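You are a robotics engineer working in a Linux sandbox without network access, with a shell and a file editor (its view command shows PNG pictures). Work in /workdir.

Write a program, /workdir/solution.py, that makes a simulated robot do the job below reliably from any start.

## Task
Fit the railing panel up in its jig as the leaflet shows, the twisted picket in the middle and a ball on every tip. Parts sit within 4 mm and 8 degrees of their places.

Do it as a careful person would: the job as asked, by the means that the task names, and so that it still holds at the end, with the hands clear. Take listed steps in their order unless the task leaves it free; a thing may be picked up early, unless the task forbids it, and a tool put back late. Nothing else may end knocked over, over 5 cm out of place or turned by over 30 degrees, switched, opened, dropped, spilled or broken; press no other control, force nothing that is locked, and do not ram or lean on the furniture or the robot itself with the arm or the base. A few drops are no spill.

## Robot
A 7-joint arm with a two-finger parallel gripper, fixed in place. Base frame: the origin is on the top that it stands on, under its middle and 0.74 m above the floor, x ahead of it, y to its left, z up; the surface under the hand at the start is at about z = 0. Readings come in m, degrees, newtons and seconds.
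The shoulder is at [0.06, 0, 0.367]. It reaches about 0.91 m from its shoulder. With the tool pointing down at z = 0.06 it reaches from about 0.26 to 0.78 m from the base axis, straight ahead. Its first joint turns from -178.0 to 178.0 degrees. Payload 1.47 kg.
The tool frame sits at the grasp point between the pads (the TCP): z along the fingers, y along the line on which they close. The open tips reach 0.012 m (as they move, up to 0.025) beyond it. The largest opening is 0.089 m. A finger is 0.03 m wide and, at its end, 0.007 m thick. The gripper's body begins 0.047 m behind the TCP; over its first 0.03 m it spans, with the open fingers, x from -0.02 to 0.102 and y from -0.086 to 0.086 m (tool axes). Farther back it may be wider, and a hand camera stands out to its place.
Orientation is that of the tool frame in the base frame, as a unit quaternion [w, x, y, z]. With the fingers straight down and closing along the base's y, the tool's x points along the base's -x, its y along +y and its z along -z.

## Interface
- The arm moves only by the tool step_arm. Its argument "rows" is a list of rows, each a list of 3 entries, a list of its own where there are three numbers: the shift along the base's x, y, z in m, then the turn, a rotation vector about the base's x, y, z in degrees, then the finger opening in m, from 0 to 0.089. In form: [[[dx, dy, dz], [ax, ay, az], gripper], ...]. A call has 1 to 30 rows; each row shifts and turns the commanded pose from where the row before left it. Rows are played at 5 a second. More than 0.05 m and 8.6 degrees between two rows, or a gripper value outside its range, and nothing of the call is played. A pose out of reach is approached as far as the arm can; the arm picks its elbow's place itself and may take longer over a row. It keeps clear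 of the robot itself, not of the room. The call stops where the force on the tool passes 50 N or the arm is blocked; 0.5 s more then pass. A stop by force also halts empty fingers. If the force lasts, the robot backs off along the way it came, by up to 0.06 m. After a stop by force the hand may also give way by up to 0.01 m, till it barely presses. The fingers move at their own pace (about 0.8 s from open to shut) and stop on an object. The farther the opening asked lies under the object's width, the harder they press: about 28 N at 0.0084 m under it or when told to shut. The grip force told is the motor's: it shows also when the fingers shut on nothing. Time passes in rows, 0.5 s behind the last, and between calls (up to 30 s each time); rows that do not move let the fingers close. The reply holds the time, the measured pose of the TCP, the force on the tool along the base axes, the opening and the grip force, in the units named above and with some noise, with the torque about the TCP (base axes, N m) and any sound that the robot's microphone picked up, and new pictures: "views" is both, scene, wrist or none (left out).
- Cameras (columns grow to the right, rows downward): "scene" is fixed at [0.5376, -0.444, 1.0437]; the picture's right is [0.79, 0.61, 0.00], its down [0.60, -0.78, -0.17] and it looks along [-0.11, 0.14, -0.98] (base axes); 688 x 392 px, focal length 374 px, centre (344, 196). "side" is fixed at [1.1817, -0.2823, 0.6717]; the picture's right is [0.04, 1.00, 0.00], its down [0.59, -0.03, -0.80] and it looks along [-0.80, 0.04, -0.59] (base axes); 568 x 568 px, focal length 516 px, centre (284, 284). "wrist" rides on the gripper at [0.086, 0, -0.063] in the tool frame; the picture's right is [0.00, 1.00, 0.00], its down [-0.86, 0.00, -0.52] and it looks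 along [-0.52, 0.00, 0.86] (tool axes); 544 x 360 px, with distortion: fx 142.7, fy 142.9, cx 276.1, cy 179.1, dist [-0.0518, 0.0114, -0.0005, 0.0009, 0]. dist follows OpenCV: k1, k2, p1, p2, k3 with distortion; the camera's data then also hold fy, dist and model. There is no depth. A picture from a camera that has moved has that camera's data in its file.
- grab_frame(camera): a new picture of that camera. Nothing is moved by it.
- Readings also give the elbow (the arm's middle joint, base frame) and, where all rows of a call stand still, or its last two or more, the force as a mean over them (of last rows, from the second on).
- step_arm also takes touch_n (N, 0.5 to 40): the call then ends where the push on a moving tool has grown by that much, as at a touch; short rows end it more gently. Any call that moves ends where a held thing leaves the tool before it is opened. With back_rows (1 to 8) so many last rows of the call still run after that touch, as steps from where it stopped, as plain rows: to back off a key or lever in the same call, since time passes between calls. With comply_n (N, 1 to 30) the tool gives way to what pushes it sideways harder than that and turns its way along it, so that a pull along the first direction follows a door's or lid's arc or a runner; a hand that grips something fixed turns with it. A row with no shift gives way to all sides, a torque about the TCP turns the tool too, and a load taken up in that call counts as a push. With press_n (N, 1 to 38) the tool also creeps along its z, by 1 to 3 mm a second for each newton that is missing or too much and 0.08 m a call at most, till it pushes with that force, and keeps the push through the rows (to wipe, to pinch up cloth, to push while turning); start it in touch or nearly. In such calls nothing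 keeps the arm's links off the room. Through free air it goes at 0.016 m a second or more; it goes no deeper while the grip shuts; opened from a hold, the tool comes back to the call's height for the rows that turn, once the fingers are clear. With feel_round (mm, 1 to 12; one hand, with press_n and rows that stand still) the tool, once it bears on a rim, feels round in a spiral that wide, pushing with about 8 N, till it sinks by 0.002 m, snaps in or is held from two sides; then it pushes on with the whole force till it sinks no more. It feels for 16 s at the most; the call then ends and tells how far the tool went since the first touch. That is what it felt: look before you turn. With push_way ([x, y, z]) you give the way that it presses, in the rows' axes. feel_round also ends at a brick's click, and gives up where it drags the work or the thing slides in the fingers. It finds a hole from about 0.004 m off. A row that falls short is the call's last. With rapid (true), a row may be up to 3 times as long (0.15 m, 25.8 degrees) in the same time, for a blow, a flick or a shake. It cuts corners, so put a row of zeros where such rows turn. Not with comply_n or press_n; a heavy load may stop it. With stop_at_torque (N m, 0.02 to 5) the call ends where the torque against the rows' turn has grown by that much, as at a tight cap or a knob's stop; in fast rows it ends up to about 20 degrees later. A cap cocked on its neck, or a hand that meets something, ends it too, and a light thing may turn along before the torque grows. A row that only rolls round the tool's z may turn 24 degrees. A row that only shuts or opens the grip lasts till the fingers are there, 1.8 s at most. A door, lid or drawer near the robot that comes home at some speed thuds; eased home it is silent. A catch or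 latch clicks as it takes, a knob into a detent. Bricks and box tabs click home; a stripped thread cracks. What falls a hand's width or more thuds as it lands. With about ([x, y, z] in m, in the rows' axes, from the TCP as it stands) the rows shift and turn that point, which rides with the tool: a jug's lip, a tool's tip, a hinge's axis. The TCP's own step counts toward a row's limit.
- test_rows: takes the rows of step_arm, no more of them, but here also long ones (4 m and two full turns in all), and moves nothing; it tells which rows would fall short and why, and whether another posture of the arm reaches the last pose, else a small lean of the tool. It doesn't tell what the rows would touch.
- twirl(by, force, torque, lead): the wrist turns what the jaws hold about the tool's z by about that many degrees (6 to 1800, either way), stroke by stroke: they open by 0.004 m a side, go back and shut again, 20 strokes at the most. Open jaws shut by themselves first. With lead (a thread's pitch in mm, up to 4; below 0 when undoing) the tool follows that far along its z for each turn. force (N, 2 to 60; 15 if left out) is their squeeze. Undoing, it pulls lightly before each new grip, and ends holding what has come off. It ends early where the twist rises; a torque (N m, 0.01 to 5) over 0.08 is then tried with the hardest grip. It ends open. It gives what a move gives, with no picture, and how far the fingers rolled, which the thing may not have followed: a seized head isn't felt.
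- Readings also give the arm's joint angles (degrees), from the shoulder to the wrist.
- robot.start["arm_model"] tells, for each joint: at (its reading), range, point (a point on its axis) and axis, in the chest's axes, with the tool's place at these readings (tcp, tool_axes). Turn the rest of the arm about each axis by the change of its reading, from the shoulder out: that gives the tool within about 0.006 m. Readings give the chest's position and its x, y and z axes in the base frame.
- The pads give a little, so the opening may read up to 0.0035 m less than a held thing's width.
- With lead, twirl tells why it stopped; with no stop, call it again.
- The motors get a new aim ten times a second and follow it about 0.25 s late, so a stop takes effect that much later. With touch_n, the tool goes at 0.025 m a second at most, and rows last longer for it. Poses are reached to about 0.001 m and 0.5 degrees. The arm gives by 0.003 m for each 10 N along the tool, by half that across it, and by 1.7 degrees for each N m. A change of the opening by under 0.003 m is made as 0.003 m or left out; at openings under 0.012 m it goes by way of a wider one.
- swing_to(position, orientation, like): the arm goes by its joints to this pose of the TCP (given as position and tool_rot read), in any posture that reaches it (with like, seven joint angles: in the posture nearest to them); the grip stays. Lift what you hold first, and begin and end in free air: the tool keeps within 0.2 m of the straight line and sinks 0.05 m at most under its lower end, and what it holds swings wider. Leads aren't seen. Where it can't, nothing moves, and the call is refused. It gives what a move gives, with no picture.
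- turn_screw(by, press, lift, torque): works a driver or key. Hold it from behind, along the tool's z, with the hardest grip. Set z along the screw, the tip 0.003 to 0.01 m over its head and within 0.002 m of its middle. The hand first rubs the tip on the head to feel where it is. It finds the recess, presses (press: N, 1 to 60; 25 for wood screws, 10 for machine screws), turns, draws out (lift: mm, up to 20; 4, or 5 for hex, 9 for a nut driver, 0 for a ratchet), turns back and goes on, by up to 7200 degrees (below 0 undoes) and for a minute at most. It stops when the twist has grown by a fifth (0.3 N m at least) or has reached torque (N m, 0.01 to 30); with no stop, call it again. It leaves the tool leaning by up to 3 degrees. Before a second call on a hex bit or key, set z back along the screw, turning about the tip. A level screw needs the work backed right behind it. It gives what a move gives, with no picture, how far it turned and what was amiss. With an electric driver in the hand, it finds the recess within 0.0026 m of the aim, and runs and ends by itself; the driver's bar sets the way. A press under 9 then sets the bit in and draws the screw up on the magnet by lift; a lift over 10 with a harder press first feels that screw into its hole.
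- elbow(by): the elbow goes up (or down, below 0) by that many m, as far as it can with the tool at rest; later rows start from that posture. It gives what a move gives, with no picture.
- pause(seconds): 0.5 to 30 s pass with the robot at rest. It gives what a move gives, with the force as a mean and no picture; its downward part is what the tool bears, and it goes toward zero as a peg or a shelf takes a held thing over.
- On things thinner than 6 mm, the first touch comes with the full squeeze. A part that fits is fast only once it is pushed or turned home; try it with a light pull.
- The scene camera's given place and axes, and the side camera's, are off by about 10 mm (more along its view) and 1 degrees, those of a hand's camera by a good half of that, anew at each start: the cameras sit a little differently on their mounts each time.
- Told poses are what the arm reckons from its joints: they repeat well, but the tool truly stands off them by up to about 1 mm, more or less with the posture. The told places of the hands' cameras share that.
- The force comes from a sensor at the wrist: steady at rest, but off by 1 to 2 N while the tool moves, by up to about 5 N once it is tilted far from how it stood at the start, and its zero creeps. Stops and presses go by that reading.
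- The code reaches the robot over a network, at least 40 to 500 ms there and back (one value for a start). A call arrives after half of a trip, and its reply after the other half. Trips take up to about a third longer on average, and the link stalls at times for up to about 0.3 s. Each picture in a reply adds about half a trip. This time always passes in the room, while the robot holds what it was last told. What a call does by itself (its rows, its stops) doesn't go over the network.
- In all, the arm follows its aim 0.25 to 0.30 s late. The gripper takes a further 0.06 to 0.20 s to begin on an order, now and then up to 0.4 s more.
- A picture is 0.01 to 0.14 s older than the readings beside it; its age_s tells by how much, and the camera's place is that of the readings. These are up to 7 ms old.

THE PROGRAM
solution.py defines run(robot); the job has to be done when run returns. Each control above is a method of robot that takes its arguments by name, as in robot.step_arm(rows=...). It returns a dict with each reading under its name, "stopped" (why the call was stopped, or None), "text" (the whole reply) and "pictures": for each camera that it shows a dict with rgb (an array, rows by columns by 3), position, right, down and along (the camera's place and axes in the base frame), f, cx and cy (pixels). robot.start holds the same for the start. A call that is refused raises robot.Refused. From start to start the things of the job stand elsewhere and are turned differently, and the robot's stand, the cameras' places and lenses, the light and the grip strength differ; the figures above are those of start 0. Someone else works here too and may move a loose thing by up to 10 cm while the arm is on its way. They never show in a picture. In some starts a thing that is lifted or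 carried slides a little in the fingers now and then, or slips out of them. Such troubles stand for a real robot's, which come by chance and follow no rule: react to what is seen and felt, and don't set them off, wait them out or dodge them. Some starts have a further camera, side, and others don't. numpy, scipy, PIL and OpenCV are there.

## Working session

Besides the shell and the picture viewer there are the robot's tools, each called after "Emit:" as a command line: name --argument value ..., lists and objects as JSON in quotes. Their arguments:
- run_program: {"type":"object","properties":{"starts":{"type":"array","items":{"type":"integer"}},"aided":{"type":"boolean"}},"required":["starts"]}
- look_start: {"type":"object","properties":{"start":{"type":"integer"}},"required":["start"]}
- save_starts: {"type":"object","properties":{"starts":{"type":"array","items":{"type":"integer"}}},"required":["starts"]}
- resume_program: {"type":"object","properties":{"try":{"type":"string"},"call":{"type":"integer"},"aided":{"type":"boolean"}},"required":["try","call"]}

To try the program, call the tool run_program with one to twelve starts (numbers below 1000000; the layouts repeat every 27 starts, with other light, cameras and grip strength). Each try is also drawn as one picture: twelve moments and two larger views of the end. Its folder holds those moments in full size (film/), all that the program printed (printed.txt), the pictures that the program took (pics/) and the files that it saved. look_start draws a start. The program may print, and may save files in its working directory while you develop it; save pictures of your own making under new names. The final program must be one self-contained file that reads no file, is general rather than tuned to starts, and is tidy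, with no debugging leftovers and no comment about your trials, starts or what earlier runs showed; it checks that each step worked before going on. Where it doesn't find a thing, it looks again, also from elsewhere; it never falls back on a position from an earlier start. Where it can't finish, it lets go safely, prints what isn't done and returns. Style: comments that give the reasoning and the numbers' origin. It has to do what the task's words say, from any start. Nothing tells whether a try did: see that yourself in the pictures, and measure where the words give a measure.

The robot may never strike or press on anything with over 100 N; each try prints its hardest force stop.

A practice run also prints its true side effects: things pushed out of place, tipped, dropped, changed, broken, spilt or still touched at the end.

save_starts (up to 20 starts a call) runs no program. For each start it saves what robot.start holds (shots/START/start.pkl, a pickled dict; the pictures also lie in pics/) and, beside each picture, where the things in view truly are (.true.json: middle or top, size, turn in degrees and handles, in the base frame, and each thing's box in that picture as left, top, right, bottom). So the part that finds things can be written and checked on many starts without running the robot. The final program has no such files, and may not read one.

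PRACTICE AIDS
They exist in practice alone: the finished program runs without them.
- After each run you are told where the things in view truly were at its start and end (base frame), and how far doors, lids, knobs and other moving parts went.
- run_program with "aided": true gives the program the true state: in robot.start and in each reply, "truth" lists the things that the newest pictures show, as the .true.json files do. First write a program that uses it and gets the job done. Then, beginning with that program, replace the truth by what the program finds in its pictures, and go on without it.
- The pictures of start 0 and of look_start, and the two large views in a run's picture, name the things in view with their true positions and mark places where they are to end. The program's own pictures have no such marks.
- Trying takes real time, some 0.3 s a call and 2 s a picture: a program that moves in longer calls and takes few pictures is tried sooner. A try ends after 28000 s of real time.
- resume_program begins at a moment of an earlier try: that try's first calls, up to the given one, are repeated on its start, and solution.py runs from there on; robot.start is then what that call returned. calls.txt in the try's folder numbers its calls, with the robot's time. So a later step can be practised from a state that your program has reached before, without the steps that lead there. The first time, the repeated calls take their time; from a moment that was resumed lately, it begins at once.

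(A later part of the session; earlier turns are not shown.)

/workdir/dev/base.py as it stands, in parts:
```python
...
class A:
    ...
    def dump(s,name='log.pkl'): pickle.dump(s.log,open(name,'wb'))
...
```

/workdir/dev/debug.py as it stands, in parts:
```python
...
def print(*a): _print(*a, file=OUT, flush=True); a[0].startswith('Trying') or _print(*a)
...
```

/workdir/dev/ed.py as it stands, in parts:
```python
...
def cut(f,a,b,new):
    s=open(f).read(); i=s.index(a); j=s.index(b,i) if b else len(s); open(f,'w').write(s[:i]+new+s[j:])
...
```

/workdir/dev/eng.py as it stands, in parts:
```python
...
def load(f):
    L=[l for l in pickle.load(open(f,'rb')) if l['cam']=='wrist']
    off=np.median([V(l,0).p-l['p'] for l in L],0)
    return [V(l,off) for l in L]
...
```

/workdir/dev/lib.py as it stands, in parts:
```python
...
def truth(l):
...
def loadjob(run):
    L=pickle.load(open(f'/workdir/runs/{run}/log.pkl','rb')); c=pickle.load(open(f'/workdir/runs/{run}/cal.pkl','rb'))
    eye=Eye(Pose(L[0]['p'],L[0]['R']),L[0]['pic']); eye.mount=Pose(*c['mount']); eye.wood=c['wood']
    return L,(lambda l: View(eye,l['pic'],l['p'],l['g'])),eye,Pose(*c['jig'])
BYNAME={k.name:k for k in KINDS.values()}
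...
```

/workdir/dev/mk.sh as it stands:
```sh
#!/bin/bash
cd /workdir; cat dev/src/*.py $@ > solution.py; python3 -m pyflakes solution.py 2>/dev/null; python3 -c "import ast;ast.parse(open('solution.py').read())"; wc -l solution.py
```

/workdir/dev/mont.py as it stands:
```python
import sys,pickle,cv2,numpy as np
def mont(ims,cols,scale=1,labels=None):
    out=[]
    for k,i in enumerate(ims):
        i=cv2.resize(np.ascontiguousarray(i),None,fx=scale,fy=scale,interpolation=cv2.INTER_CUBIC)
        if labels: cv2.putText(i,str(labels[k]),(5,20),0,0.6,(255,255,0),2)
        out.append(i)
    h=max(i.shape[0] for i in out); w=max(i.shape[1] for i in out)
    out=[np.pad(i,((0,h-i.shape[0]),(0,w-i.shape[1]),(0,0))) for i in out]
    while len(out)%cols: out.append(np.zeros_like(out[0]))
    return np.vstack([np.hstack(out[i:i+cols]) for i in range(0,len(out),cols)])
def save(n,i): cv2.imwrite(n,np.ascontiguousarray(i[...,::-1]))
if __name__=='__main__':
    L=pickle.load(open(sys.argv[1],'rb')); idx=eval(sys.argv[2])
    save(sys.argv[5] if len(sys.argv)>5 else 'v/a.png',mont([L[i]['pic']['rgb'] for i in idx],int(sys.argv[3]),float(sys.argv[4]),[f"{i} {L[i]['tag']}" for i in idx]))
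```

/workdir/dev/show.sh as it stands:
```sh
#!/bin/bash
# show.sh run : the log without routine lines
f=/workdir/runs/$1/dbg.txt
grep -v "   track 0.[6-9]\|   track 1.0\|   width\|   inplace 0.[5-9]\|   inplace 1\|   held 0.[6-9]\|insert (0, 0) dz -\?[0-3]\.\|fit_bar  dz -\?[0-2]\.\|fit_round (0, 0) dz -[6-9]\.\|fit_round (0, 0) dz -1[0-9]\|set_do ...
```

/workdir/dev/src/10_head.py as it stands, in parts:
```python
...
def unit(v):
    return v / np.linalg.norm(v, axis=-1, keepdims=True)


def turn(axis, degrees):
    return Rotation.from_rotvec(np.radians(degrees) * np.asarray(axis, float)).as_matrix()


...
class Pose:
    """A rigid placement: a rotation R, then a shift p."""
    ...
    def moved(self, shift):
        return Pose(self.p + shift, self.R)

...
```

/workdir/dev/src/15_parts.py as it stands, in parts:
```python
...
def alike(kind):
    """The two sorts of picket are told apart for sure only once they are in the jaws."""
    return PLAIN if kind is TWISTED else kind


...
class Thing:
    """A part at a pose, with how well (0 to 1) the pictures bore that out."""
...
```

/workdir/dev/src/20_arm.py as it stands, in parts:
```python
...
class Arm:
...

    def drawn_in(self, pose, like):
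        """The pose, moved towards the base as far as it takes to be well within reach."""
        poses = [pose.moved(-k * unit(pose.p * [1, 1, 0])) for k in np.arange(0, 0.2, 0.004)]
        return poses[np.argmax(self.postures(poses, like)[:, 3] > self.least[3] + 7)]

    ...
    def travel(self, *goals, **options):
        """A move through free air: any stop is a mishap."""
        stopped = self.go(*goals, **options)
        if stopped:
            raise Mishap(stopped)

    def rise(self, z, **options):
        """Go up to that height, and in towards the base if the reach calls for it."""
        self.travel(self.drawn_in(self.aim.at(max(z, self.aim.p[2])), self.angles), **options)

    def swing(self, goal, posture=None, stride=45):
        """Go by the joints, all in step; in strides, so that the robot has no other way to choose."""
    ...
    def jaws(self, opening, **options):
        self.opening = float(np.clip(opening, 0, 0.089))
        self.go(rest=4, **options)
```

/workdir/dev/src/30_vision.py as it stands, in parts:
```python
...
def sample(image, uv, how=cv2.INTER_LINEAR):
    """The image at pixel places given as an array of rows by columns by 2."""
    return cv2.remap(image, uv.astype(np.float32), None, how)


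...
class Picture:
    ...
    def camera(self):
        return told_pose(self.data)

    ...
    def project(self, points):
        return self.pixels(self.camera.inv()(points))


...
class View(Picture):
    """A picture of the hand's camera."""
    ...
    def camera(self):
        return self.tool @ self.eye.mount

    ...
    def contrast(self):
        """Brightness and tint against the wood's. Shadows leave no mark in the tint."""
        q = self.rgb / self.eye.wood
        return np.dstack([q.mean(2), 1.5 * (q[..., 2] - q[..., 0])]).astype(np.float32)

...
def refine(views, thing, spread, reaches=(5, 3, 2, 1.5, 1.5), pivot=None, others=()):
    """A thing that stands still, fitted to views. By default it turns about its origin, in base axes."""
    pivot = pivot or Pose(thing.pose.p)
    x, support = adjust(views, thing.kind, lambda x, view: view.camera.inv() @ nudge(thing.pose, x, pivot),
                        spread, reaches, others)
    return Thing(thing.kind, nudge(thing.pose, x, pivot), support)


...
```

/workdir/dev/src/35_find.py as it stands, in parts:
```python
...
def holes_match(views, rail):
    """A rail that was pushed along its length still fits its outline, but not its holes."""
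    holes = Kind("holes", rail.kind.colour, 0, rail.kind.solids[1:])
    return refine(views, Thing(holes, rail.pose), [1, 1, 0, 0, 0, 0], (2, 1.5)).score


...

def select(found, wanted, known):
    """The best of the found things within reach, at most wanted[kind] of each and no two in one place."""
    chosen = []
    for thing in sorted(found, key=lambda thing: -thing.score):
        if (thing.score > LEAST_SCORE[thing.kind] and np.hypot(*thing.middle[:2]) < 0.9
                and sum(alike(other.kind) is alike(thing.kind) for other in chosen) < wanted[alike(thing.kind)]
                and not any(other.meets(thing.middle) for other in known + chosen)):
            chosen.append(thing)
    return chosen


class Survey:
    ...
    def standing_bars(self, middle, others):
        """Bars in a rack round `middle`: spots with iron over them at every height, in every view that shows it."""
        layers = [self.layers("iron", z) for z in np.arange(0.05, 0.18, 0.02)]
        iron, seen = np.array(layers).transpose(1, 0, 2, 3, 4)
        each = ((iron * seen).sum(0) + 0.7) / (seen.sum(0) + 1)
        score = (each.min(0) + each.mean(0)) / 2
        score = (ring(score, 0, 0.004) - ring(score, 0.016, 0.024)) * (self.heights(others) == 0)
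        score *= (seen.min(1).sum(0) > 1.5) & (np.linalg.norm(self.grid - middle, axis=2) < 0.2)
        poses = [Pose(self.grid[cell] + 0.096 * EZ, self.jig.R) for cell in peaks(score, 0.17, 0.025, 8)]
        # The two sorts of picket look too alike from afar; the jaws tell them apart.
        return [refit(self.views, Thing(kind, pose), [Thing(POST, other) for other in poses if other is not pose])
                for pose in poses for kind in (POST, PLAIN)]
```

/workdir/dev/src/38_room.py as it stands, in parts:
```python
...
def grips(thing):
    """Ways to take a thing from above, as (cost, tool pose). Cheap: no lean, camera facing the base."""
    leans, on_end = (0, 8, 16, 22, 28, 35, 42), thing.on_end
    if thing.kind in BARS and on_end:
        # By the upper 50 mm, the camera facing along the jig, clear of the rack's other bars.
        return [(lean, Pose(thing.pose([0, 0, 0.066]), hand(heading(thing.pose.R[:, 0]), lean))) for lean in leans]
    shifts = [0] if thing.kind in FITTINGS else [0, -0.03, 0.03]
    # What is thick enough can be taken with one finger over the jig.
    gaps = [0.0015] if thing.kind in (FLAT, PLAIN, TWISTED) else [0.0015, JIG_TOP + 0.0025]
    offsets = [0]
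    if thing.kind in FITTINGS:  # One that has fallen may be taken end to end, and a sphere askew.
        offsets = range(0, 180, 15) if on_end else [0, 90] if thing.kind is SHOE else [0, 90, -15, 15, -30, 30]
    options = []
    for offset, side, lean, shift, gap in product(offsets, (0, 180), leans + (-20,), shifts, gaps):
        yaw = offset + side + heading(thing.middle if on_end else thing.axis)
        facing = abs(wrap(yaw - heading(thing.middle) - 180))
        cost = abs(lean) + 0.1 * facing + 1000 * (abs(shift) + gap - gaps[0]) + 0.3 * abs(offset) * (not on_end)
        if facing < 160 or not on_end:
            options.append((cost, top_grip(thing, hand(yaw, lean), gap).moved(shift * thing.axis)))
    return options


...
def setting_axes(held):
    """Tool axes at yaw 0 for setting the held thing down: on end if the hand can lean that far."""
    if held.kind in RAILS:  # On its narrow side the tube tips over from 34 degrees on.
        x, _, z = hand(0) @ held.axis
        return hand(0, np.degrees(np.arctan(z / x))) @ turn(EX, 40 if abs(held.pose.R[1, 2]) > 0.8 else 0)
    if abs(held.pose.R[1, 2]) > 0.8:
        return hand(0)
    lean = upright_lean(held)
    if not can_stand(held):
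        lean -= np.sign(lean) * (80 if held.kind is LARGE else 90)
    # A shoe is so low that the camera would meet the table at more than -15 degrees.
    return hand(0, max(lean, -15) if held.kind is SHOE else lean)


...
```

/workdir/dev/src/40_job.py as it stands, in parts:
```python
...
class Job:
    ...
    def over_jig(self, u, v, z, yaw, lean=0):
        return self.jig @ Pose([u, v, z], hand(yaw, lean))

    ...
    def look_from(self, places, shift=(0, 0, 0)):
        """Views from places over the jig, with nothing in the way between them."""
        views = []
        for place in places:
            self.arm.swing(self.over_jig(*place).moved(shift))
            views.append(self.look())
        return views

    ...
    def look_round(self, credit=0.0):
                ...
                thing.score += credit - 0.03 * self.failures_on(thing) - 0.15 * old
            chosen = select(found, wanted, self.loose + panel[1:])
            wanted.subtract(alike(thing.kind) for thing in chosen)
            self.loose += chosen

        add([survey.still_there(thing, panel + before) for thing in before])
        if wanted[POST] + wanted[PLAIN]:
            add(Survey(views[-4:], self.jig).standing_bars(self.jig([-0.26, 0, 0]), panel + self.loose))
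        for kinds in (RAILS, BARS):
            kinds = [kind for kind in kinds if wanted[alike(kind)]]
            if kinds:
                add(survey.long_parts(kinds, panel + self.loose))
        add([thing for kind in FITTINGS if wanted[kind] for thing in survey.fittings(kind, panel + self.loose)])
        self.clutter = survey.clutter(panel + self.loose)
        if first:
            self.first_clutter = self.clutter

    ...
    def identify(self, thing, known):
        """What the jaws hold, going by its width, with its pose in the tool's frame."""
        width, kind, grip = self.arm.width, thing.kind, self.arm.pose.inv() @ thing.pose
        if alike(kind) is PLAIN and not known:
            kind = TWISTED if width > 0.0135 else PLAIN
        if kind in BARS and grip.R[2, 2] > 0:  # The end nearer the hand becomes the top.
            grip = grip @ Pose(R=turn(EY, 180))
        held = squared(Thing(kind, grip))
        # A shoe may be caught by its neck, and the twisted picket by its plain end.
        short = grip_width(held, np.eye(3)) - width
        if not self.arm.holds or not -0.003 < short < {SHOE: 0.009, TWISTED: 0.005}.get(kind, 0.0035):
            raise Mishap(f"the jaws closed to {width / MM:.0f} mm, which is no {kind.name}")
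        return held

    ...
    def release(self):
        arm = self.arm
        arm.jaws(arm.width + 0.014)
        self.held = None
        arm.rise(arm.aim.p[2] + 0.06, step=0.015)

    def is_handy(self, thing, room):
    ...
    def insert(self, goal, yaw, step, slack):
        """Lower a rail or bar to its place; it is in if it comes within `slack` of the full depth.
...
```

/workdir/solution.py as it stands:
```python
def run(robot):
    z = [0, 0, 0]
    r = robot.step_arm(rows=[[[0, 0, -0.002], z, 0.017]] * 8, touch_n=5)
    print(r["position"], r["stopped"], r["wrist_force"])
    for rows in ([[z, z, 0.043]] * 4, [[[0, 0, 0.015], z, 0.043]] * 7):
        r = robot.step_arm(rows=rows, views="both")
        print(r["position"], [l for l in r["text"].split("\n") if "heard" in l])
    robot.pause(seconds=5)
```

View /tmp/a.png

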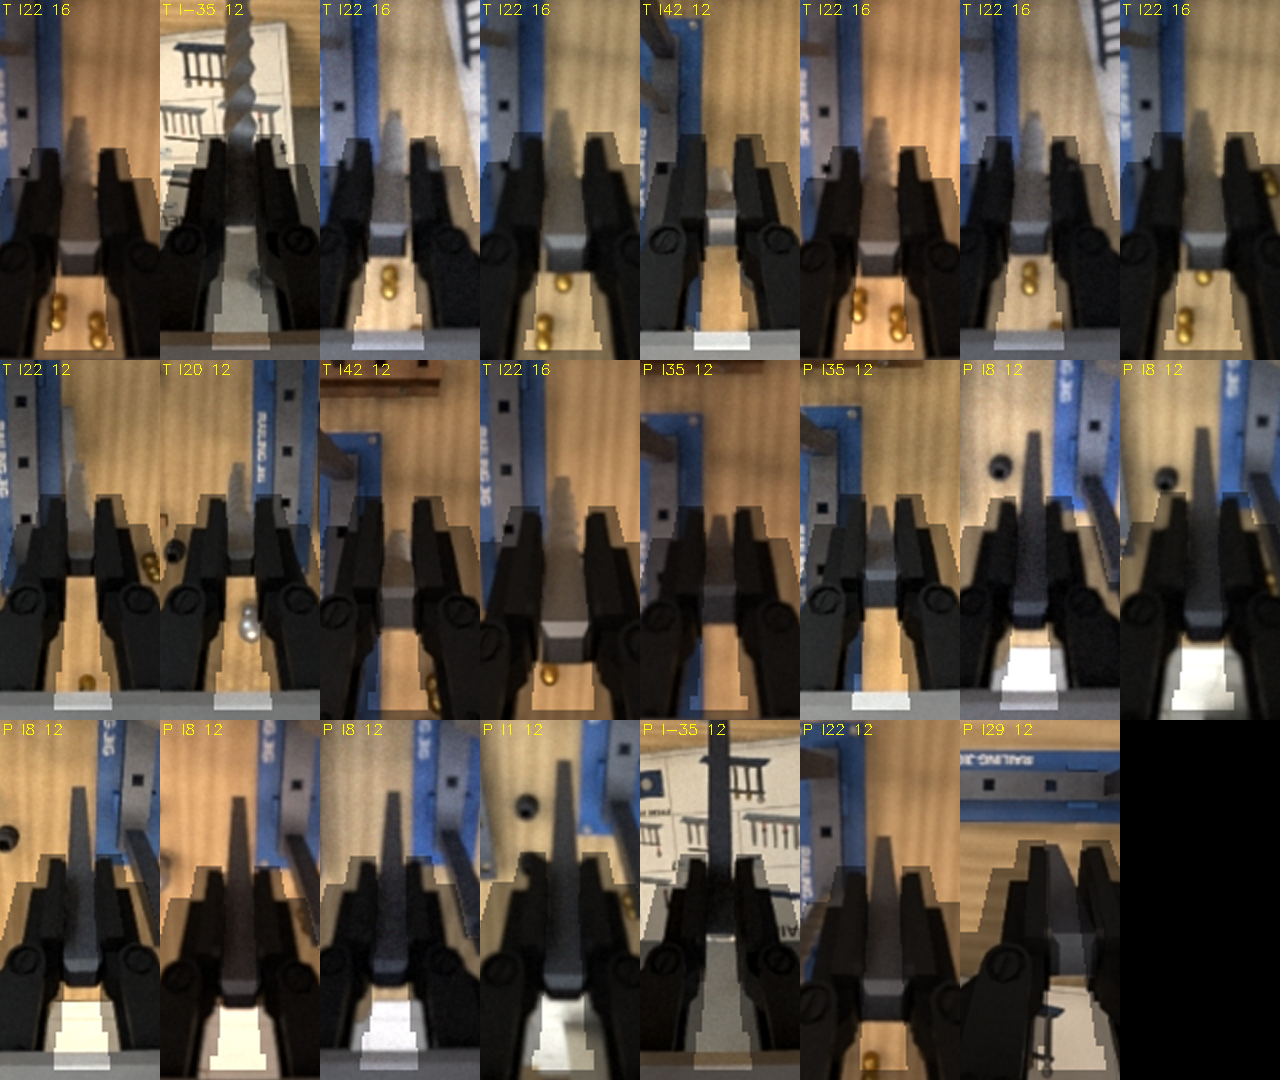

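```bash
cd /workdir/dev; export OMP_NUM_THREADS=1; cat > t42.py <<'E'
# strips of standing pickets in the rack views
from lib import *
import os
D=[]
for run in sorted(os.listdir('/workdir/runs')):
    if run<'022' or run>'032' or not os.path.exists(f'/workdir/runs/{run}/cal.pkl'): continue
    L,mk,eye,jig=loadjob(run); idx=[i for i,l in enumerate(L) if l['tag']=='look_round'][:8]
    nxt=next((l for l in L[idx[-1]+1:] if l.get('loose')),None) if idx else None
    if not nxt: continue
    ts={t['name']+str(t['centre']):t for i in idx for t in L[i]['truth']}.values()
    bars=[]
    for n,p,R in nxt['loose']:
        if BYNAME[n] in BARS and abs(R[2,2])>.9:
            t=min(ts,key=lambda t:np.linalg.norm(p-t['centre']),default=None)
            if t: bars.append((n,p,R,t['name']))
    if bars: D.append(dict(run=run,views=[{k:L[i][k] for k in('pic','p','g')} for i in idx],mount=(eye.mount.p,eye.mount.R),told=(eye.told.p,eye.told.R),wood=eye.wood,bars=bars))
pickle.dump(D,open('/tmp/rack.pkl','wb')); print([d['run'] for d in D])
E
python3 t42.py; cat > t43.py <<'E'
from lib import *
D=pickle.load(open('/tmp/rack.pkl','rb'))
def views(d):
    eye=Eye.__new__(Eye); eye.mount=Pose(*d['mount']); eye.told=Pose(*d['told']); eye.wood=d['wood']
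    return [View(eye,l['pic'],l['p'],l['g']) for l in d['views']]
if __name__=='__main__':
    rows=[]
    for d in D[::3][:5]:
        V=views(d); ims=[]
        for n,p,R,true in d['bars']:
            if 'picket' not in n: continue
            for v in V:
                a=unit(np.cross(EZ,v.camera.p-p)); P=p+np.linspace(.09,-.09,180)[:,None,None]*EZ+np.linspace(-.02,.02,40)[None,:,None]*a
                im=np.clip(sample(v.data['rgb'].astype(np.float32),v.project(P),cv2.INTER_CUBIC)*170/v.eye.wood.max()*(.5+.5*sample(v.clear,v.project(P)))[...,None],0,255).astype(np.uint8); im[:,0]=255*('twist' in true); ims.append(im)
        ims+=[0*ims[0]]*(24-len(ims)); rows.append(np.hstack(ims))
    cv2.imwrite('/tmp/a.png',cv2.resize(np.vstack(rows)[...,::-1],None,fx=1.3,fy=1.3))
E
python3 t43.py
```

```text
['028_start0', '028_start3', '029_start0', '029_start10', '029_start23', '029_start3', '030_start0', '030_start10', '030_start23', '030_start3', '031_start29', '031_start36', '031_start41', '031_start51']
```

View /tmp/a.png

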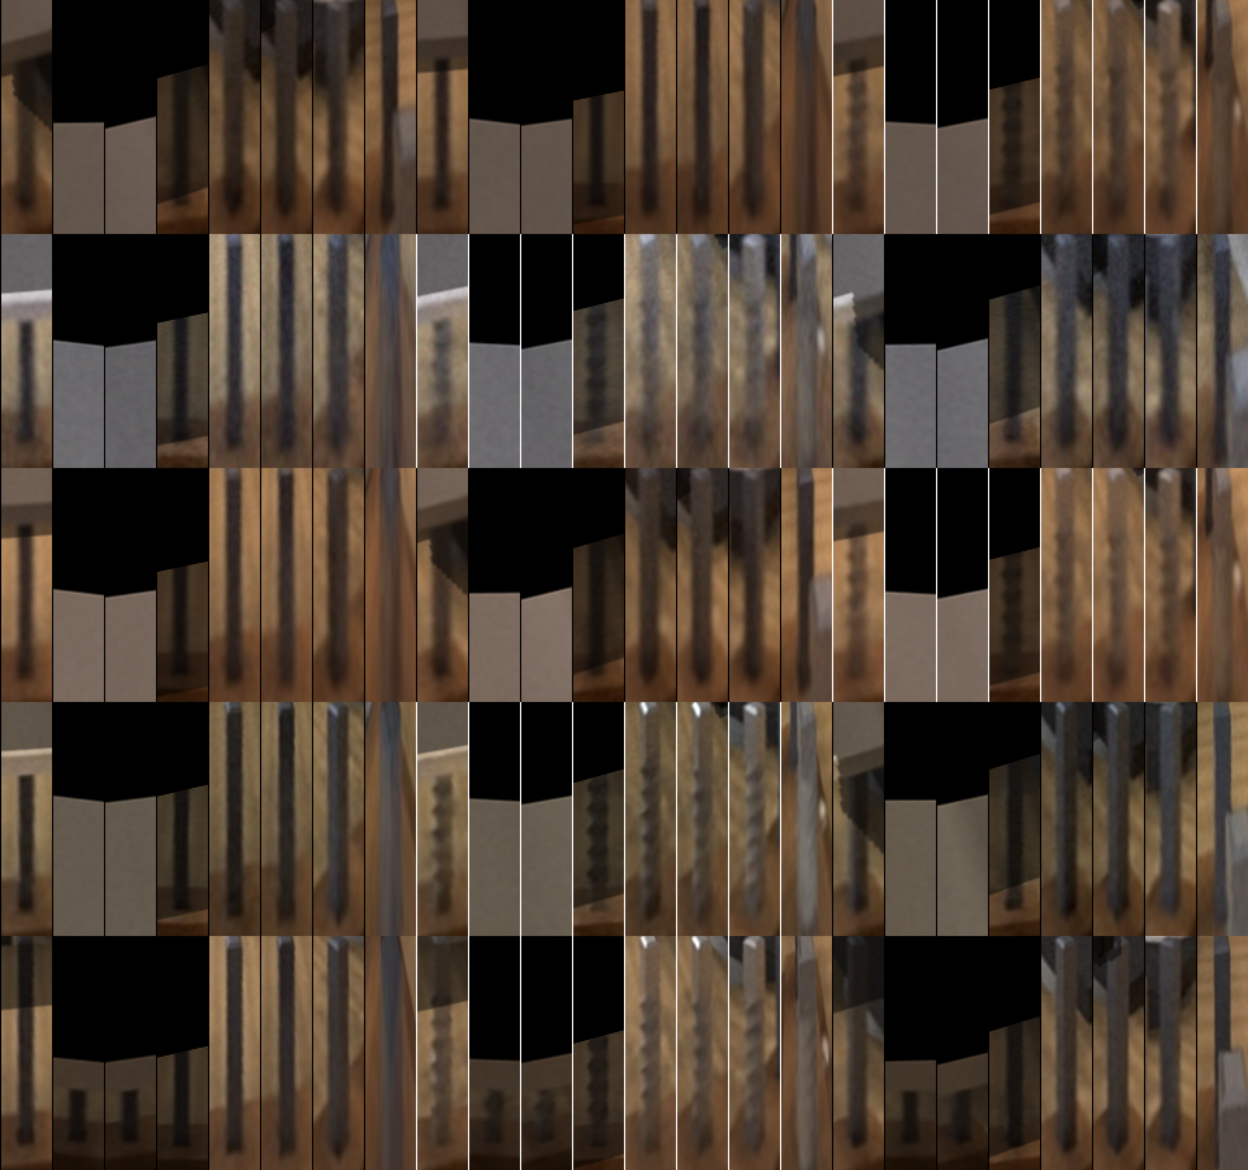

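```bash
cd /workdir/dev; export OMP_NUM_THREADS=1; cat > t44.py <<'E'
from t43 import *
for d in D:
    V=views(d); out=[]
    for n,p,R,true in sorted(d['bars'],key=lambda b:b[3]):
        z=np.linspace(-.05,.05,50); b=[]; rp=[]
        for v in V[4:7]:
            a=unit(np.cross(EZ,v.camera.p-p)); P=p+z[:,None,None]*EZ+np.array([-.003,0,.003])[None,:,None]*a
            s=sample(v.contrast[...,0],v.project(P),cv2.INTER_CUBIC); b.append(np.median(s))
            s=s-np.polyval(np.polyfit(z,s,2),z[:,None]); rp.append([np.abs((s*np.exp(2j*np.pi*z/T)[:,None]).mean(0)).mean()*2 for T in (.016,.018,.02,.022,.025)])
        out.append('%s %.2f r%s'%(true[:5],np.median(b),(np.mean(rp,0)[2]*1000).round(0)))
        if 'twist' in true: tw=(np.mean(rp,0)*1000).round(0)
    print(d['run'],' | '.join(out),tw)
E
python3 t44.py
```

```text
028_start0 end p 0.24 r4.0 | end p 0.22 r3.0 | plain 0.32 r4.0 | plain 0.29 r3.0 | twist 0.46 r10.0 [ 7. 15. 10.  8. 10.]
028_start3 end p 0.26 r5.0 | end p 0.25 r4.0 | plain 0.37 r5.0 | plain 0.48 r6.0 | twist 0.62 r20.0 [37. 50. 20. 13. 15.]
029_start0 end p 0.24 r4.0 | end p 0.22 r3.0 | plain 0.32 r3.0 | plain 0.29 r5.0 | twist 0.47 r11.0 [ 7. 14. 11.  6. 10.]
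029_start10 end p 0.27 r6.0 | end p 0.30 r8.0 | plain 0.37 r5.0 | plain 0.37 r7.0 | twist 0.58 r13.0 [13. 18. 13. 12. 13.]
029_start23 end p 0.25 r4.0 | end p 0.28 r4.0 | plain 0.35 r4.0 | plain 0.36 r4.0 | twist 0.53 r11.0 [ 8. 13. 11.  7. 10.]
029_start3 end p 0.26 r4.0 | end p 0.28 r4.0 | plain 0.37 r6.0 | plain 0.48 r6.0 | twist 0.61 r21.0 [39. 49. 21. 12. 14.]
030_start0 end p 0.27 r3.0 | end p 0.27 r4.0 | plain 0.35 r5.0 | plain 0.36 r3.0 | twist 0.53 r11.0 [12. 18. 11.  7.  9.]
030_start10 end p 0.24 r5.0 | end p 0.26 r6.0 | plain 0.32 r6.0 | plain 0.35 r6.0 | twist 0.50 r15.0 [ 9. 15. 15.  9. 12.]
030_start23 end p 0.25 r2.0 | end p 0.27 r4.0 | plain 0.34 r5.0 | plain 0.35 r5.0 | twist 0.53 r13.0 [ 6. 14. 13.  7. 10.]
030_start3 end p 0.20 r4.0 | end p 0.22 r6.0 | plain 0.29 r4.0 | plain 0.38 r5.0 | twist 0.50 r16.0 [32. 40. 16. 11. 13.]
031_start29 end p 0.27 r3.0 | end p 0.28 r3.0 | plain 0.35 r5.0 | plain 0.39 r4.0 | twist 0.56 r13.0 [13. 20. 13. 10.  9.]
031_start36 end p 0.23 r3.0 | end p 0.26 r2.0 | plain 0.31 r3.0 | plain 0.34 r5.0 | twist 0.47 r18.0 [15. 27. 18. 10. 13.]
031_start41 end p 0.26 r4.0 | end p 0.27 r4.0 | plain 0.34 r4.0 | plain 0.41 r6.0 | twist 0.57 r20.0 [26. 38. 20. 10. 12.]
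031_start51 end p 0.26 r3.0 | end p 0.24 r2.0 | plain 0.31 r3.0 | plain 0.34 r3.0 | twist 0.52 r18.0 [14. 24. 18.  8. 10.]
```

```bash
cd /workdir/dev; export OMP_NUM_THREADS=1; python3 - <<'E'
import sys
sys.path.insert(0,'/workdir/dev'); from ed import *
sub(F,'''def select(found, wanted, known):''','''def ripple(views, bar):
    """How much the brightness along a standing bar swings every 18 mm, which is the pitch of the twist's ridges."""
    z, found = np.linspace(-0.05, 0.05, 50), []
    for view in views:
        across = np.outer([-0.003, 0, 0.003], unit(np.cross(EZ, view.camera.p - bar.middle)))
        strip = sample(view.contrast[..., 0], view.project(bar.middle + z[:, None, None] * EZ + across))
        found.append(np.abs(np.hanning(50) * np.exp(2j * np.pi * z / 0.018) @ strip).mean())
    return np.median(found)


def select(found, wanted, known):''')
E
cat > t44.py <<'E'
from t43 import *
for d in D:
    V=views(d); out=[]
    for n,p,R,true in sorted(d['bars'],key=lambda b:b[3]):
        if 'picket' in n: out.append('%s %.0f %s'%(true[:5],ripple(V[4:],Thing(PLAIN,Pose(p,R)))*100,[int(ripple([v],Thing(PLAIN,Pose(p,R)))*100) for v in V[4:]]))
    print(d['run'],' | '.join(out))
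E
python3 t44.py
```

```text
028_start0 plain 6 [9, 3, 3, 9] | plain 5 [8, 5, 3, 1] | twist 14 [17, 10, 18, 6]
028_start3 plain 4 [9, 5, 1, 3] | plain 7 [4, 8, 5, 12] | twist 52 [55, 49, 65, 14]
029_start0 plain 6 [9, 2, 4, 8] | plain 6 [9, 7, 3, 1] | twist 12 [12, 11, 23, 4]
029_start10 plain 5 [11, 7, 3, 2] | plain 7 [6, 2, 9, 8] | twist 17 [18, 15, 22, 6]
029_start23 plain 7 [8, 6, 7, 2] | plain 5 [4, 4, 4, 12] | twist 16 [19, 12, 19, 4]
029_start3 plain 5 [4, 4, 6, 3] | plain 7 [6, 7, 5, 8] | twist 52 [57, 46, 69, 14]
030_start0 plain 5 [5, 9, 3, 1] | plain 6 [5, 5, 5, 6] | twist 17 [14, 19, 27, 7]
030_start10 plain 8 [11, 7, 8, 1] | plain 6 [5, 5, 3, 5] | twist 14 [14, 13, 29, 6]
030_start23 plain 4 [8, 3, 3, 2] | plain 7 [3, 5, 9, 10] | twist 15 [13, 16, 24, 9]
030_start3 plain 5 [6, 7, 3, 2] | plain 6 [4, 6, 5, 11] | twist 44 [50, 37, 56, 13]
031_start29 plain 7 [10, 6, 7, 2] | plain 5 [3, 5, 4, 27] | twist 19 [21, 16, 33, 8]
031_start36 plain 4 [4, 3, 4, 2] | plain 7 [4, 6, 6, 30] | twist 28 [28, 26, 37, 13]
031_start41 plain 3 [6, 3, 3, 2] | plain 7 [9, 3, 5, 36] | twist 39 [44, 34, 56, 12]
031_start51 plain 2 [5, 1, 2, 1] | plain 3 [1, 2, 3, 42] | twist 29 [32, 14, 52, 25]
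```

```bash
cd /workdir/dev; export OMP_NUM_THREADS=1; python3 - <<'E'
import sys
sys.path.insert(0,'/workdir/dev'); from ed import *
cut(F,'def ripple(views, bar):','def select(found','''def twistedness(views, bar):
    """The twisted picket is lighter than the plain ones, and its ridges make it flicker every 18 mm along."""
    z, found = np.linspace(-0.05, 0.05, 50), []
    for view in views:
        across = np.outer([-0.003, 0, 0.003], unit(np.cross(EZ, view.camera.p - bar.middle)))
        strip = sample(view.contrast[..., 0], view.project(bar.middle + z[:, None, None] * EZ + across))
        found.append(strip.mean() * np.abs(np.hanning(50) * np.exp(2j * np.pi * z / 0.018) @ strip).mean())
    return np.mean(found)


''')
E
grep -n "def select" -B4 -A3 src/35_find.py; cat ed.py
cat > t44.py <<'E'
from t43 import *
for d in D:
    V=views(d); out=[]
    for n,p,R,true in sorted(d['bars'],key=lambda b:b[3]):
        if 'picket' in n: out.append('%s %.0f'%(true[:5],twistedness(V[4:7],Thing(PLAIN,Pose(p,R)))*1000))
    print(d['run'],' | '.join(out))
E
python3 t44.py
```

```text
154-        found.append(strip.mean() * np.abs(np.hanning(50) * np.exp(2j * np.pi * z / 0.018) @ strip).mean())
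155-    return np.mean(found)
156-
157-
158:def select(found, wanted, known):
159-    """The best of the found things within reach, at most wanted[kind] of each and no two in one place."""
160-    chosen = []
161-    for thing in sorted(found, key=lambda thing: -thing.score):
def sub(f,a,b,n=1):
    s=open(f).read(); assert s.count(a)>=1,(f,a); assert n==0 or s.count(a)==n,(f,a,s.count(a)); open(f,'w').write(s.replace(a,b))
def cut(f,a,b,new):
    s=open(f).read(); i=s.index(a); j=s.index(b,i) if b else len(s); open(f,'w').write(s[:i]+new+s[j:])
H,P,A,V,F,R,J=('/workdir/dev/src/'+n+'.py' for n in ('10_head','15_parts','20_arm','30_vision','35_find','38_room','40_job')); D='/workdir/dev/debug.py'
028_start0 plain 17 | plain 18 | twist 75
028_start3 plain 20 | plain 29 | twist 355
029_start0 plain 17 | plain 21 | twist 80
029_start10 plain 28 | plain 24 | twist 108
029_start23 plain 26 | plain 17 | twist 96
029_start3 plain 21 | plain 30 | twist 374
030_start0 plain 23 | plain 20 | twist 114
030_start10 plain 30 | plain 18 | twist 97
030_start23 plain 18 | plain 23 | twist 101
030_start3 plain 18 | plain 22 | twist 257
031_start29 plain 28 | plain 16 | twist 132
031_start36 plain 13 | plain 20 | twist 153
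031_start41 plain 16 | plain 25 | twist 261
031_start51 plain 10 | plain 8 | twist 177
```

```bash
cd /workdir; python3 - <<'E'
import sys
sys.path.insert(0,'/workdir/dev'); from ed import *
sub(F,'''        # The two sorts of picket look too alike from afar; the jaws tell them apart.
''','''        # The two sorts of picket have much the same outline; they are told apart afterwards.
''')
sub(P,'"""The two sorts of picket are told apart for sure only once they are in the jaws."""','"""The two sorts of picket are sought as one."""')
sub(J,'''        for kinds in (RAILS, BARS):
            kinds =''','''        pickets = {bar: twistedness(views[-4:-1], bar) for bar in self.loose if bar.kind is PLAIN and bar.on_end}
        # Plain pickets reach 0.03, the twisted one 0.075 or more.
        if max(pickets.values(), default=0) > 0.04 and all(thing.kind is not TWISTED for thing in panel + self.loose):
            max(pickets, key=pickets.get).kind = TWISTED
        for kinds in (RAILS, BARS):
            kinds =''')
sub(J,'''        if alike(kind) is PLAIN and not known:
            kind = TWISTED if width > 0.0135 else PLAIN
''','''        # The twist is 16 mm wide. In the rack the pads may end above it, so there the pictures count, too.
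        if alike(kind) is PLAIN and not (known or kind is TWISTED and thing.on_end):
            kind = TWISTED if width > 0.0135 else PLAIN
''')
E
dev/show.sh 031_start41 | uniq | head -60
```

```text
[c14 v5] jig [ 430.5 -263.9 0.9] 0.13 mount [-3. 5.4 6. ]
[c46 v16] DROP tube rail [ 448 -304 74] y178 l-0
Trying again: test drop
[c50 v17] NOT IN PLACE 0.10 tube rail [ 0.3 0.2 -0.1]
[c53 v18] NOT IN PLACE 0.10 tube rail [ 0.5 0.6 -0.1]
[c57 v19] NOT IN PLACE 0.06 tube rail [-0.1 -0.2 -0.1]
[c75 v27] ROUND 7s kept 13 of 13; missing 0; tube [ 443 -342 15](z0.00 h3) 0.76
[c91 v30] LAID 0s tube [ 431 -344 10] 1.00
[c95 v31] track 0.16 holes 0.29 roll 0 d [-5.1 1.8 0. ] err[ -7.4 -15.1 -5. ] tilt 90
Trying again: the tube rail is not where it was
[c99 v32] NOT IN PLACE 0.10 tube rail [ 0.3 0.2 -0.2]
[c102 v33] NOT IN PLACE 0.08 tube rail [ 0.5 0.6 -0.1]
[c106 v34] NOT IN PLACE 0.07 tube rail [ 0.2 -0.6 -0.2]
[c125 v42] ROUND 7s kept 13 of 13; missing 0; tube [ 435 -327 15](z0.00 h-0) 0.59
[c142 v45] set_down dz -5.5 [ 409 -379 40] y193 l15
[c144 v45] LAID 0s tube [ 411 -364 10] 1.00
[c147 v46] track 0.17 holes 0.30 roll 0 d [-5.5 -1.8 0. ] err[ -4.7 -16.7 -5. ] tilt 90
Trying again: the tube rail is not where it was
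[c151 v47] NOT IN PLACE 0.11 tube rail [ 0.3 0.2 -0.1]
[c154 v48] NOT IN PLACE 0.09 tube rail [ 0.4 0.6 -0.1]
[c158 v49] NOT IN PLACE 0.07 tube rail [-0. -0.7 -0.2]
[c176 v57] ROUND 7s kept 13 of 13; missing 0; tube [ 411 -350 15](z0.00 h11) 0.74
[c181 v59] track 0.53 holes 0.29 roll nan d [-4. 2.9 0. ] err[28. 6. 0.] tilt 90
[c191 v60] LAID 0s tube [ 391 -364 10] 1.00
[c195 v61] track 0.16 holes 0.26 roll 0 d [-0.4 0.9 0. ] err[ 23.4 -19.1 -5. ] tilt 90
Trying again: the tube rail is not where it was
[c199 v62] NOT IN PLACE 0.10 tube rail [ 0.3 0.3 -0.1]
[c202 v63] NOT IN PLACE 0.09 tube rail [ 0.5 0.7 -0. ]
[c206 v64] NOT IN PLACE 0.07 tube rail [-0.1 -0.4 -0.2]
[c224 v72] ROUND 7s kept 13 of 13; missing 0; tube [ 369 -343 15](z0.00 h170) 0.80
[c243 v75] LAID 0s tube [ 371 -344 10] 1.00
[c247 v76] track 0.18 holes 0.31 roll 0 d [-8.8 2.8 0. ] err[-11.1 -15.3 -5. ] tilt 90
Trying again: the tube rail is not where it was
[c251 v77] NOT IN PLACE 0.10 tube rail [ 0.4 -0. -0.1]
[c254 v78] NOT IN PLACE 0.10 tube rail [ 0.4 0.6 -0.1]
[c258 v79] NOT IN PLACE 0.07 tube rail [ 0.2 -0.9 -0.3]
[c277 v87] ROUND 7s kept 13 of 13; missing 0; tube [ 374 -328 15](z0.00 h-0) 0.61
[c291 v90] set_down dz -4.3 [ 369 -378 42] y193 l15
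[c293 v90] LAID 0s tube [ 371 -364 10] 1.00
Trying again: the tube rail is not where it was
[c301 v92] NOT IN PLACE 0.09 tube rail [ 0.2 0.1 -0.1]
[c304 v93] NOT IN PLACE 0.11 tube rail [ 0.2 0.8 -0.1]
[c308 v94] NOT IN PLACE 0.06 tube rail [-0.1 -0.3 -0.1]
[c327 v102] ROUND 7s kept 13 of 13; missing 0; tube [ 373 -354 15](z0.00 h10) 0.77
[c340 v105] set_down dz -4.2 [ 365 -372 41] y171 l28
[c342 v105] LAID 0s tube [ 371 -364 10] 1.00
[c346 v106] track 0.19 holes 0.29 roll 0 d [-15.6 1.8 0. ] err[-16.8 -12.3 -5. ] tilt 90
Trying again: the tube rail is not where it was
[c350 v107] NOT IN PLACE 0.10 tube rail [ 0.4 0.1 -0.1]
[c353 v108] NOT IN PLACE 0.08 tube rail [ 0.4 0.4 -0.1]
[c357 v109] NOT IN PLACE 0.06 tube rail [ 0.2 -0.7 -0.2]
[c375 v117] ROUND 6s kept 13 of 13; missing 0; tube [ 375 -350 15](z0.00 h170) 0.82
[c388 v120] set_down dz -4.0 [ 366 -371 42] y171 l28
[c390 v120] LAID 0s tube [ 371 -364 10] 1.00
[c394 v121] track 0.30 holes 0.22 roll -39 d [ 5.7 6.4 10.3] err[ 4.4 -7.7 5.3] tilt 90
Trying again: the tube rail is not where it was
[c398 v122] NOT IN PLACE 0.10 tube rail [ 0.4 0.1 -0. ]
[c401 v123] NOT IN PLACE 0.09 tube rail [ 0.4 0.7 -0.1]
[c405 v124] NOT IN PLACE 0.07 tube rail [ 0. -0.7 -0.2]
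[c424 v132] ROUND 6s kept 13 of 13; missing 0; tube [ 373 -351 15](z0.00 h170) 0.69
```

```bash
cd /workdir; python3 - <<'E'
import sys
sys.path.insert(0,'/workdir/dev'); from ed import *
sub(R,'''    offsets = [0]
    if thing.kind in FITTINGS:''','''    if thing.kind in RAILS and abs(thing.pose.R[2, 1]) > 0.8:  # It will be tipped over, one finger under it.
        gaps = [0.015]
    offsets = [0]
    if thing.kind in FITTINGS:''')
sub(R,"turn(EX, 40 if abs","turn(EX, 44 if abs")
sub(J,'''        arm.rise(arm.aim.p[2] + 0.06, step=0.015)
''','''        # Upwards in the plane of the pads: a rolled hand would else lift what leans on its lower finger.
        across = arm.aim.R[:, 1]
        arm.travel(arm.drawn_in(arm.aim.moved(0.06 * (EZ - across[2] * across)), arm.angles), step=0.015)
''')
E
cat dev/res.py; dev/show.sh 031_start51 | uniq | head -40
```

```text
# res.py RUN CALL [extra python] : build solution.py to go on from that call
import sys,pickle,os,numpy as np
run,call=sys.argv[1],int(sys.argv[2]); L=pickle.load(open(f'/workdir/runs/{run}/log.pkl','rb')); c=pickle.load(open(f'/workdir/runs/{run}/cal.pkl','rb'))
l=[x for x in L if x['call']>=call and x['tag']!='inspect'][0]
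def plain(x):
    if isinstance(x,dict): return {k:plain(v) for k,v in x.items()}
    if isinstance(x,(list,tuple)): return [plain(v) for v in x]
    return x.tolist() if hasattr(x,'tolist') else x
c['fitted']=l['fitted']; print(c['fitted'])
open('/tmp/res_opt.py','w').write('RESUME = %r\n%s\n'%(plain(c),'\n'.join(sys.argv[3:])))
os.system('/workdir/dev/mk.sh /tmp/res_opt.py dev/debug.py')
[c14 v5] jig [263.6 428.9 1. ] 90.14 mount [-8.6 -9.3 -1.4]
[c46 v16] DROP tube rail [286 430 74] y270 l-0
Trying again: test drop
[c50 v17] NOT IN PLACE 0.21 tube rail [-3.5 0.3 0.2]
[c53 v18] NOT IN PLACE 0.23 tube rail [-1.4 0. 0. ]
[c57 v19] NOT IN PLACE 0.32 tube rail [ 3.4 0.5 -0.5]
Trying again: it found no way there; nothing moved
[c72 v23] NOT IN PLACE 0.20 tube rail [-3.3 0.3 0.2]
[c75 v24] NOT IN PLACE 0.24 tube rail [-1.3 0.1 0. ]
[c79 v25] NOT IN PLACE 0.31 tube rail [ 3. 0.8 -0.5]
[c97 v33] ROUND 8s kept 13 of 13; missing 0; tube [284 430 34] 0.66
[c134 v41] LAID 0s large[364 549 36] 1.00
[c149 v44] LAID 0s shoe[164 649 12] 1.00
[c223 v61] track 0.54 d [ 1.3 1.1 -0.4] err[-0.6 0.1 3.1] tilt 0
[c228 v62] track 0.49 d [ 1.2 1.8 -0.7] err[-0.7 0.7 2.8] tilt 0
[c279 v72] track 0.56 d [-0.1 -0.8 0.1] err[-0.1 -3.8 -0.4] tilt 0
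[c289 v73] fit_round (0, 0) dz 0.6 [263 494 212] y228 l1
[c297 v73] fit_round (1, 0) dz -49.9 [263 496 162] y175 l1
[c298 v73] TEXT step_arm heard: thud
[c324 v78] fit_round (0, 0) dz -49.6 [262 364 166] y175 l15
[c357 v87] track 0.43 d [-0.7 -1.2 0.1] err[-1. -3.5 1.8] tilt 0
[c385 v92] track 0.50 d [-0. 0.4 0.1] err[-0. -1.8 2.5] tilt 0
[c437 v102] DROP small ball [253 474 288] y158 l0
Trying again: test drop
[c442 v103] NOT IN PLACE 0.08 small ball [ 0.6 0.6 -0.2]
[c445 v104] NOT IN PLACE 0.08 small ball [0.1 0.3 0. ]
[c449 v105] NOT IN PLACE 0.19 small ball [ 0.3 -2.6 -0.1]
[c467 v113] ROUND 3s kept 1 of 1; missing 1; 
[c467 v113] UNSEEN small ball finial [0.254, 0.476, 0.196] -4.0 0
Trying again: it found no way there; nothing moved
[c524 v129] ROUND 2s kept 0 of 0; missing 1; 
[c524 v129] UNSEEN small ball finial [0.254, 0.476, 0.196] -4.0 0
[c542 v137] ROUND 3s kept 0 of 0; missing 1; 
[c542 v137] UNSEEN small ball finial [0.254, 0.476, 0.196] -4.0 0
Trying again: it found no way there; nothing moved
[c572 v148] ROUND 2s kept 0 of 0; missing 1; 
[c572 v148] UNSEEN small ball finial [0.254, 0.476, 0.196] -4.0 0
[c590 v156] ROUND 3s kept 0 of 0; missing 1; 
[c590 v156] UNSEEN small ball finial [0.254, 0.476, 0.196] -4.0 0
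Trying again: it found no way there; nothing moved
```

```bash
cd /workdir; sed -n '56,70p' runs/031_start51/joints.txt; grep -n -i "refus\|no way" runs/031_start51/calls.txt | head -5; sed -n '60,70p' runs/031_start51/calls.txt | cut -c1-400
```

```text
56 step_arm 120.2 [334 429 251] [ 53  19   0 105  13  66  46]  g59.5
57 step_arm 121.2 [333 429 252] [ 53  18   0 105  13  66  46]  g59.5
58 step_arm 122.5 [334 428 280] [ 52  17   0 103  13  70  47]  g88.7
59 swing_to 125.1 [344 469 302] [ 51   6   5 120  17  39 -46] [-4  0  4  0  0  0  0] g88.7
60 step_arm 126.1 [344 469 302] [ 51   6   5 120  17  39 -46]  g88.7
61 swing_to 127.3 [224 639 302] [ 72  23   2 100  10  34 -23] [-2  0  2 -1 -1  0  1] g88.7
62 step_arm 128.3 [224 639 302] [ 72  23   2 100  10  34 -23]  g88.7
63 swing_to 130.4 [422 639 302] [ 58  40  -1  72  19  48 -43] [ 1  0 -2  0  2  0 -1] g88.7
64 step_arm 132.2 [424 638 302] [ 57  40  -1  72  19  48 -43]  g88.7
65 swing_to 134.2 [318 676 249] [70 56 -1 47  0 71 19] [0 0 0 0 0 0 0] g88.7
67 step_arm 135.6 [316 672 298] [70 55 -1 41  0 78 19]  g88.7
68 step_arm 136.9 [316 672 298] [70 55 -1 41  0 78 19]  g59.5
69 swing_to 138.4 [307 573 321] [66 28  0 80  0 68 42] [-1  0  1  0  0  0  0] g59.5
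70 swing_to 139.9 [263 429 298] [ 67   2  -2 119   0  58  65] [ 2  0 -2  0  0  0  0] g59.5
71 step_arm 140.7 [263 429 272] [ 66   4  -2 121   0  54  64]  g59.5
60 126.1 s step_arm
61 127.3 s swing_to
62 128.3 s step_arm
63 130.4 s swing_to
64 132.2 s step_arm
65 134.2 s swing_to
66 135.6 s step_arm
67 136.9 s step_arm
68 138.4 s swing_to
69 139.9 s swing_to
70 140.7 s step_arm
```

```bash
cd /workdir/dev; export OMP_NUM_THREADS=1; python3 - <<'E'
import sys
sys.path.insert(0,'/workdir/dev'); from ed import *
sub(A,"def drawn_in(self, pose, like):","def drawn_in(self, pose, like=None):")
sub(J,"self.arm.swing(self.over_jig(*place).moved(shift))","self.arm.swing(self.arm.drawn_in(self.over_jig(*place).moved(shift)))")
E
cat > t45.py <<'E'
from lib import *
import os
for run in sorted(os.listdir('/workdir/runs')):
    if run<'028' or run>'032' or not os.path.exists(f'/workdir/runs/{run}/cal.pkl'): continue
    L,mk,eye,jig=loadjob(run); out=[]
    for i,l in enumerate(L):
        if l['tag']=='inspect' and len(l['fitted'])==1 and len(out)<7:
            v=mk(l); th=Thing(TUBE,jig@Pose([0,0,.018])); seen=refine([v],th,[1.5,1.5,1,0,0,0],(3,2,1.5))
            d=min([np.linalg.norm(th.middle-t.t['centre']) for t in truth(l) if t.kind is TUBE]+[1])
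            out.append('%s %.2f h%.2f'%('IN' if d<.003 else 'out',seen.score,holes_match([v],seen)))
    print(run,out)
E
python3 t45.py
```

```text
028_start0 []
028_start3 []
029_start0 ['IN 0.65 h0.31']
029_start10 ['IN 0.68 h0.29']
029_start23 ['IN 0.70 h0.33']
029_start3 ['IN 0.69 h0.38']
030_start0 ['IN 0.68 h0.35']
030_start10 ['IN 0.69 h0.33']
030_start23 ['IN 0.69 h0.31']
030_start3 ['IN 0.65 h0.34']
031_start29 ['IN 0.67 h0.31']
031_start36 ['IN 0.68 h0.33']
031_start41 ['out 0.09 h0.04', 'out 0.09 h0.05', 'out 0.07 h0.04', 'out 0.10 h0.04', 'out 0.08 h0.04', 'out 0.07 h0.03', 'out 0.10 h0.05']
031_start51 ['out 0.21 h0.31', 'out 0.23 h0.28', 'out 0.32 h0.16', 'out 0.20 h0.31', 'out 0.23 h0.29', 'out 0.29 h0.20', 'IN 0.71 h0.35']
```

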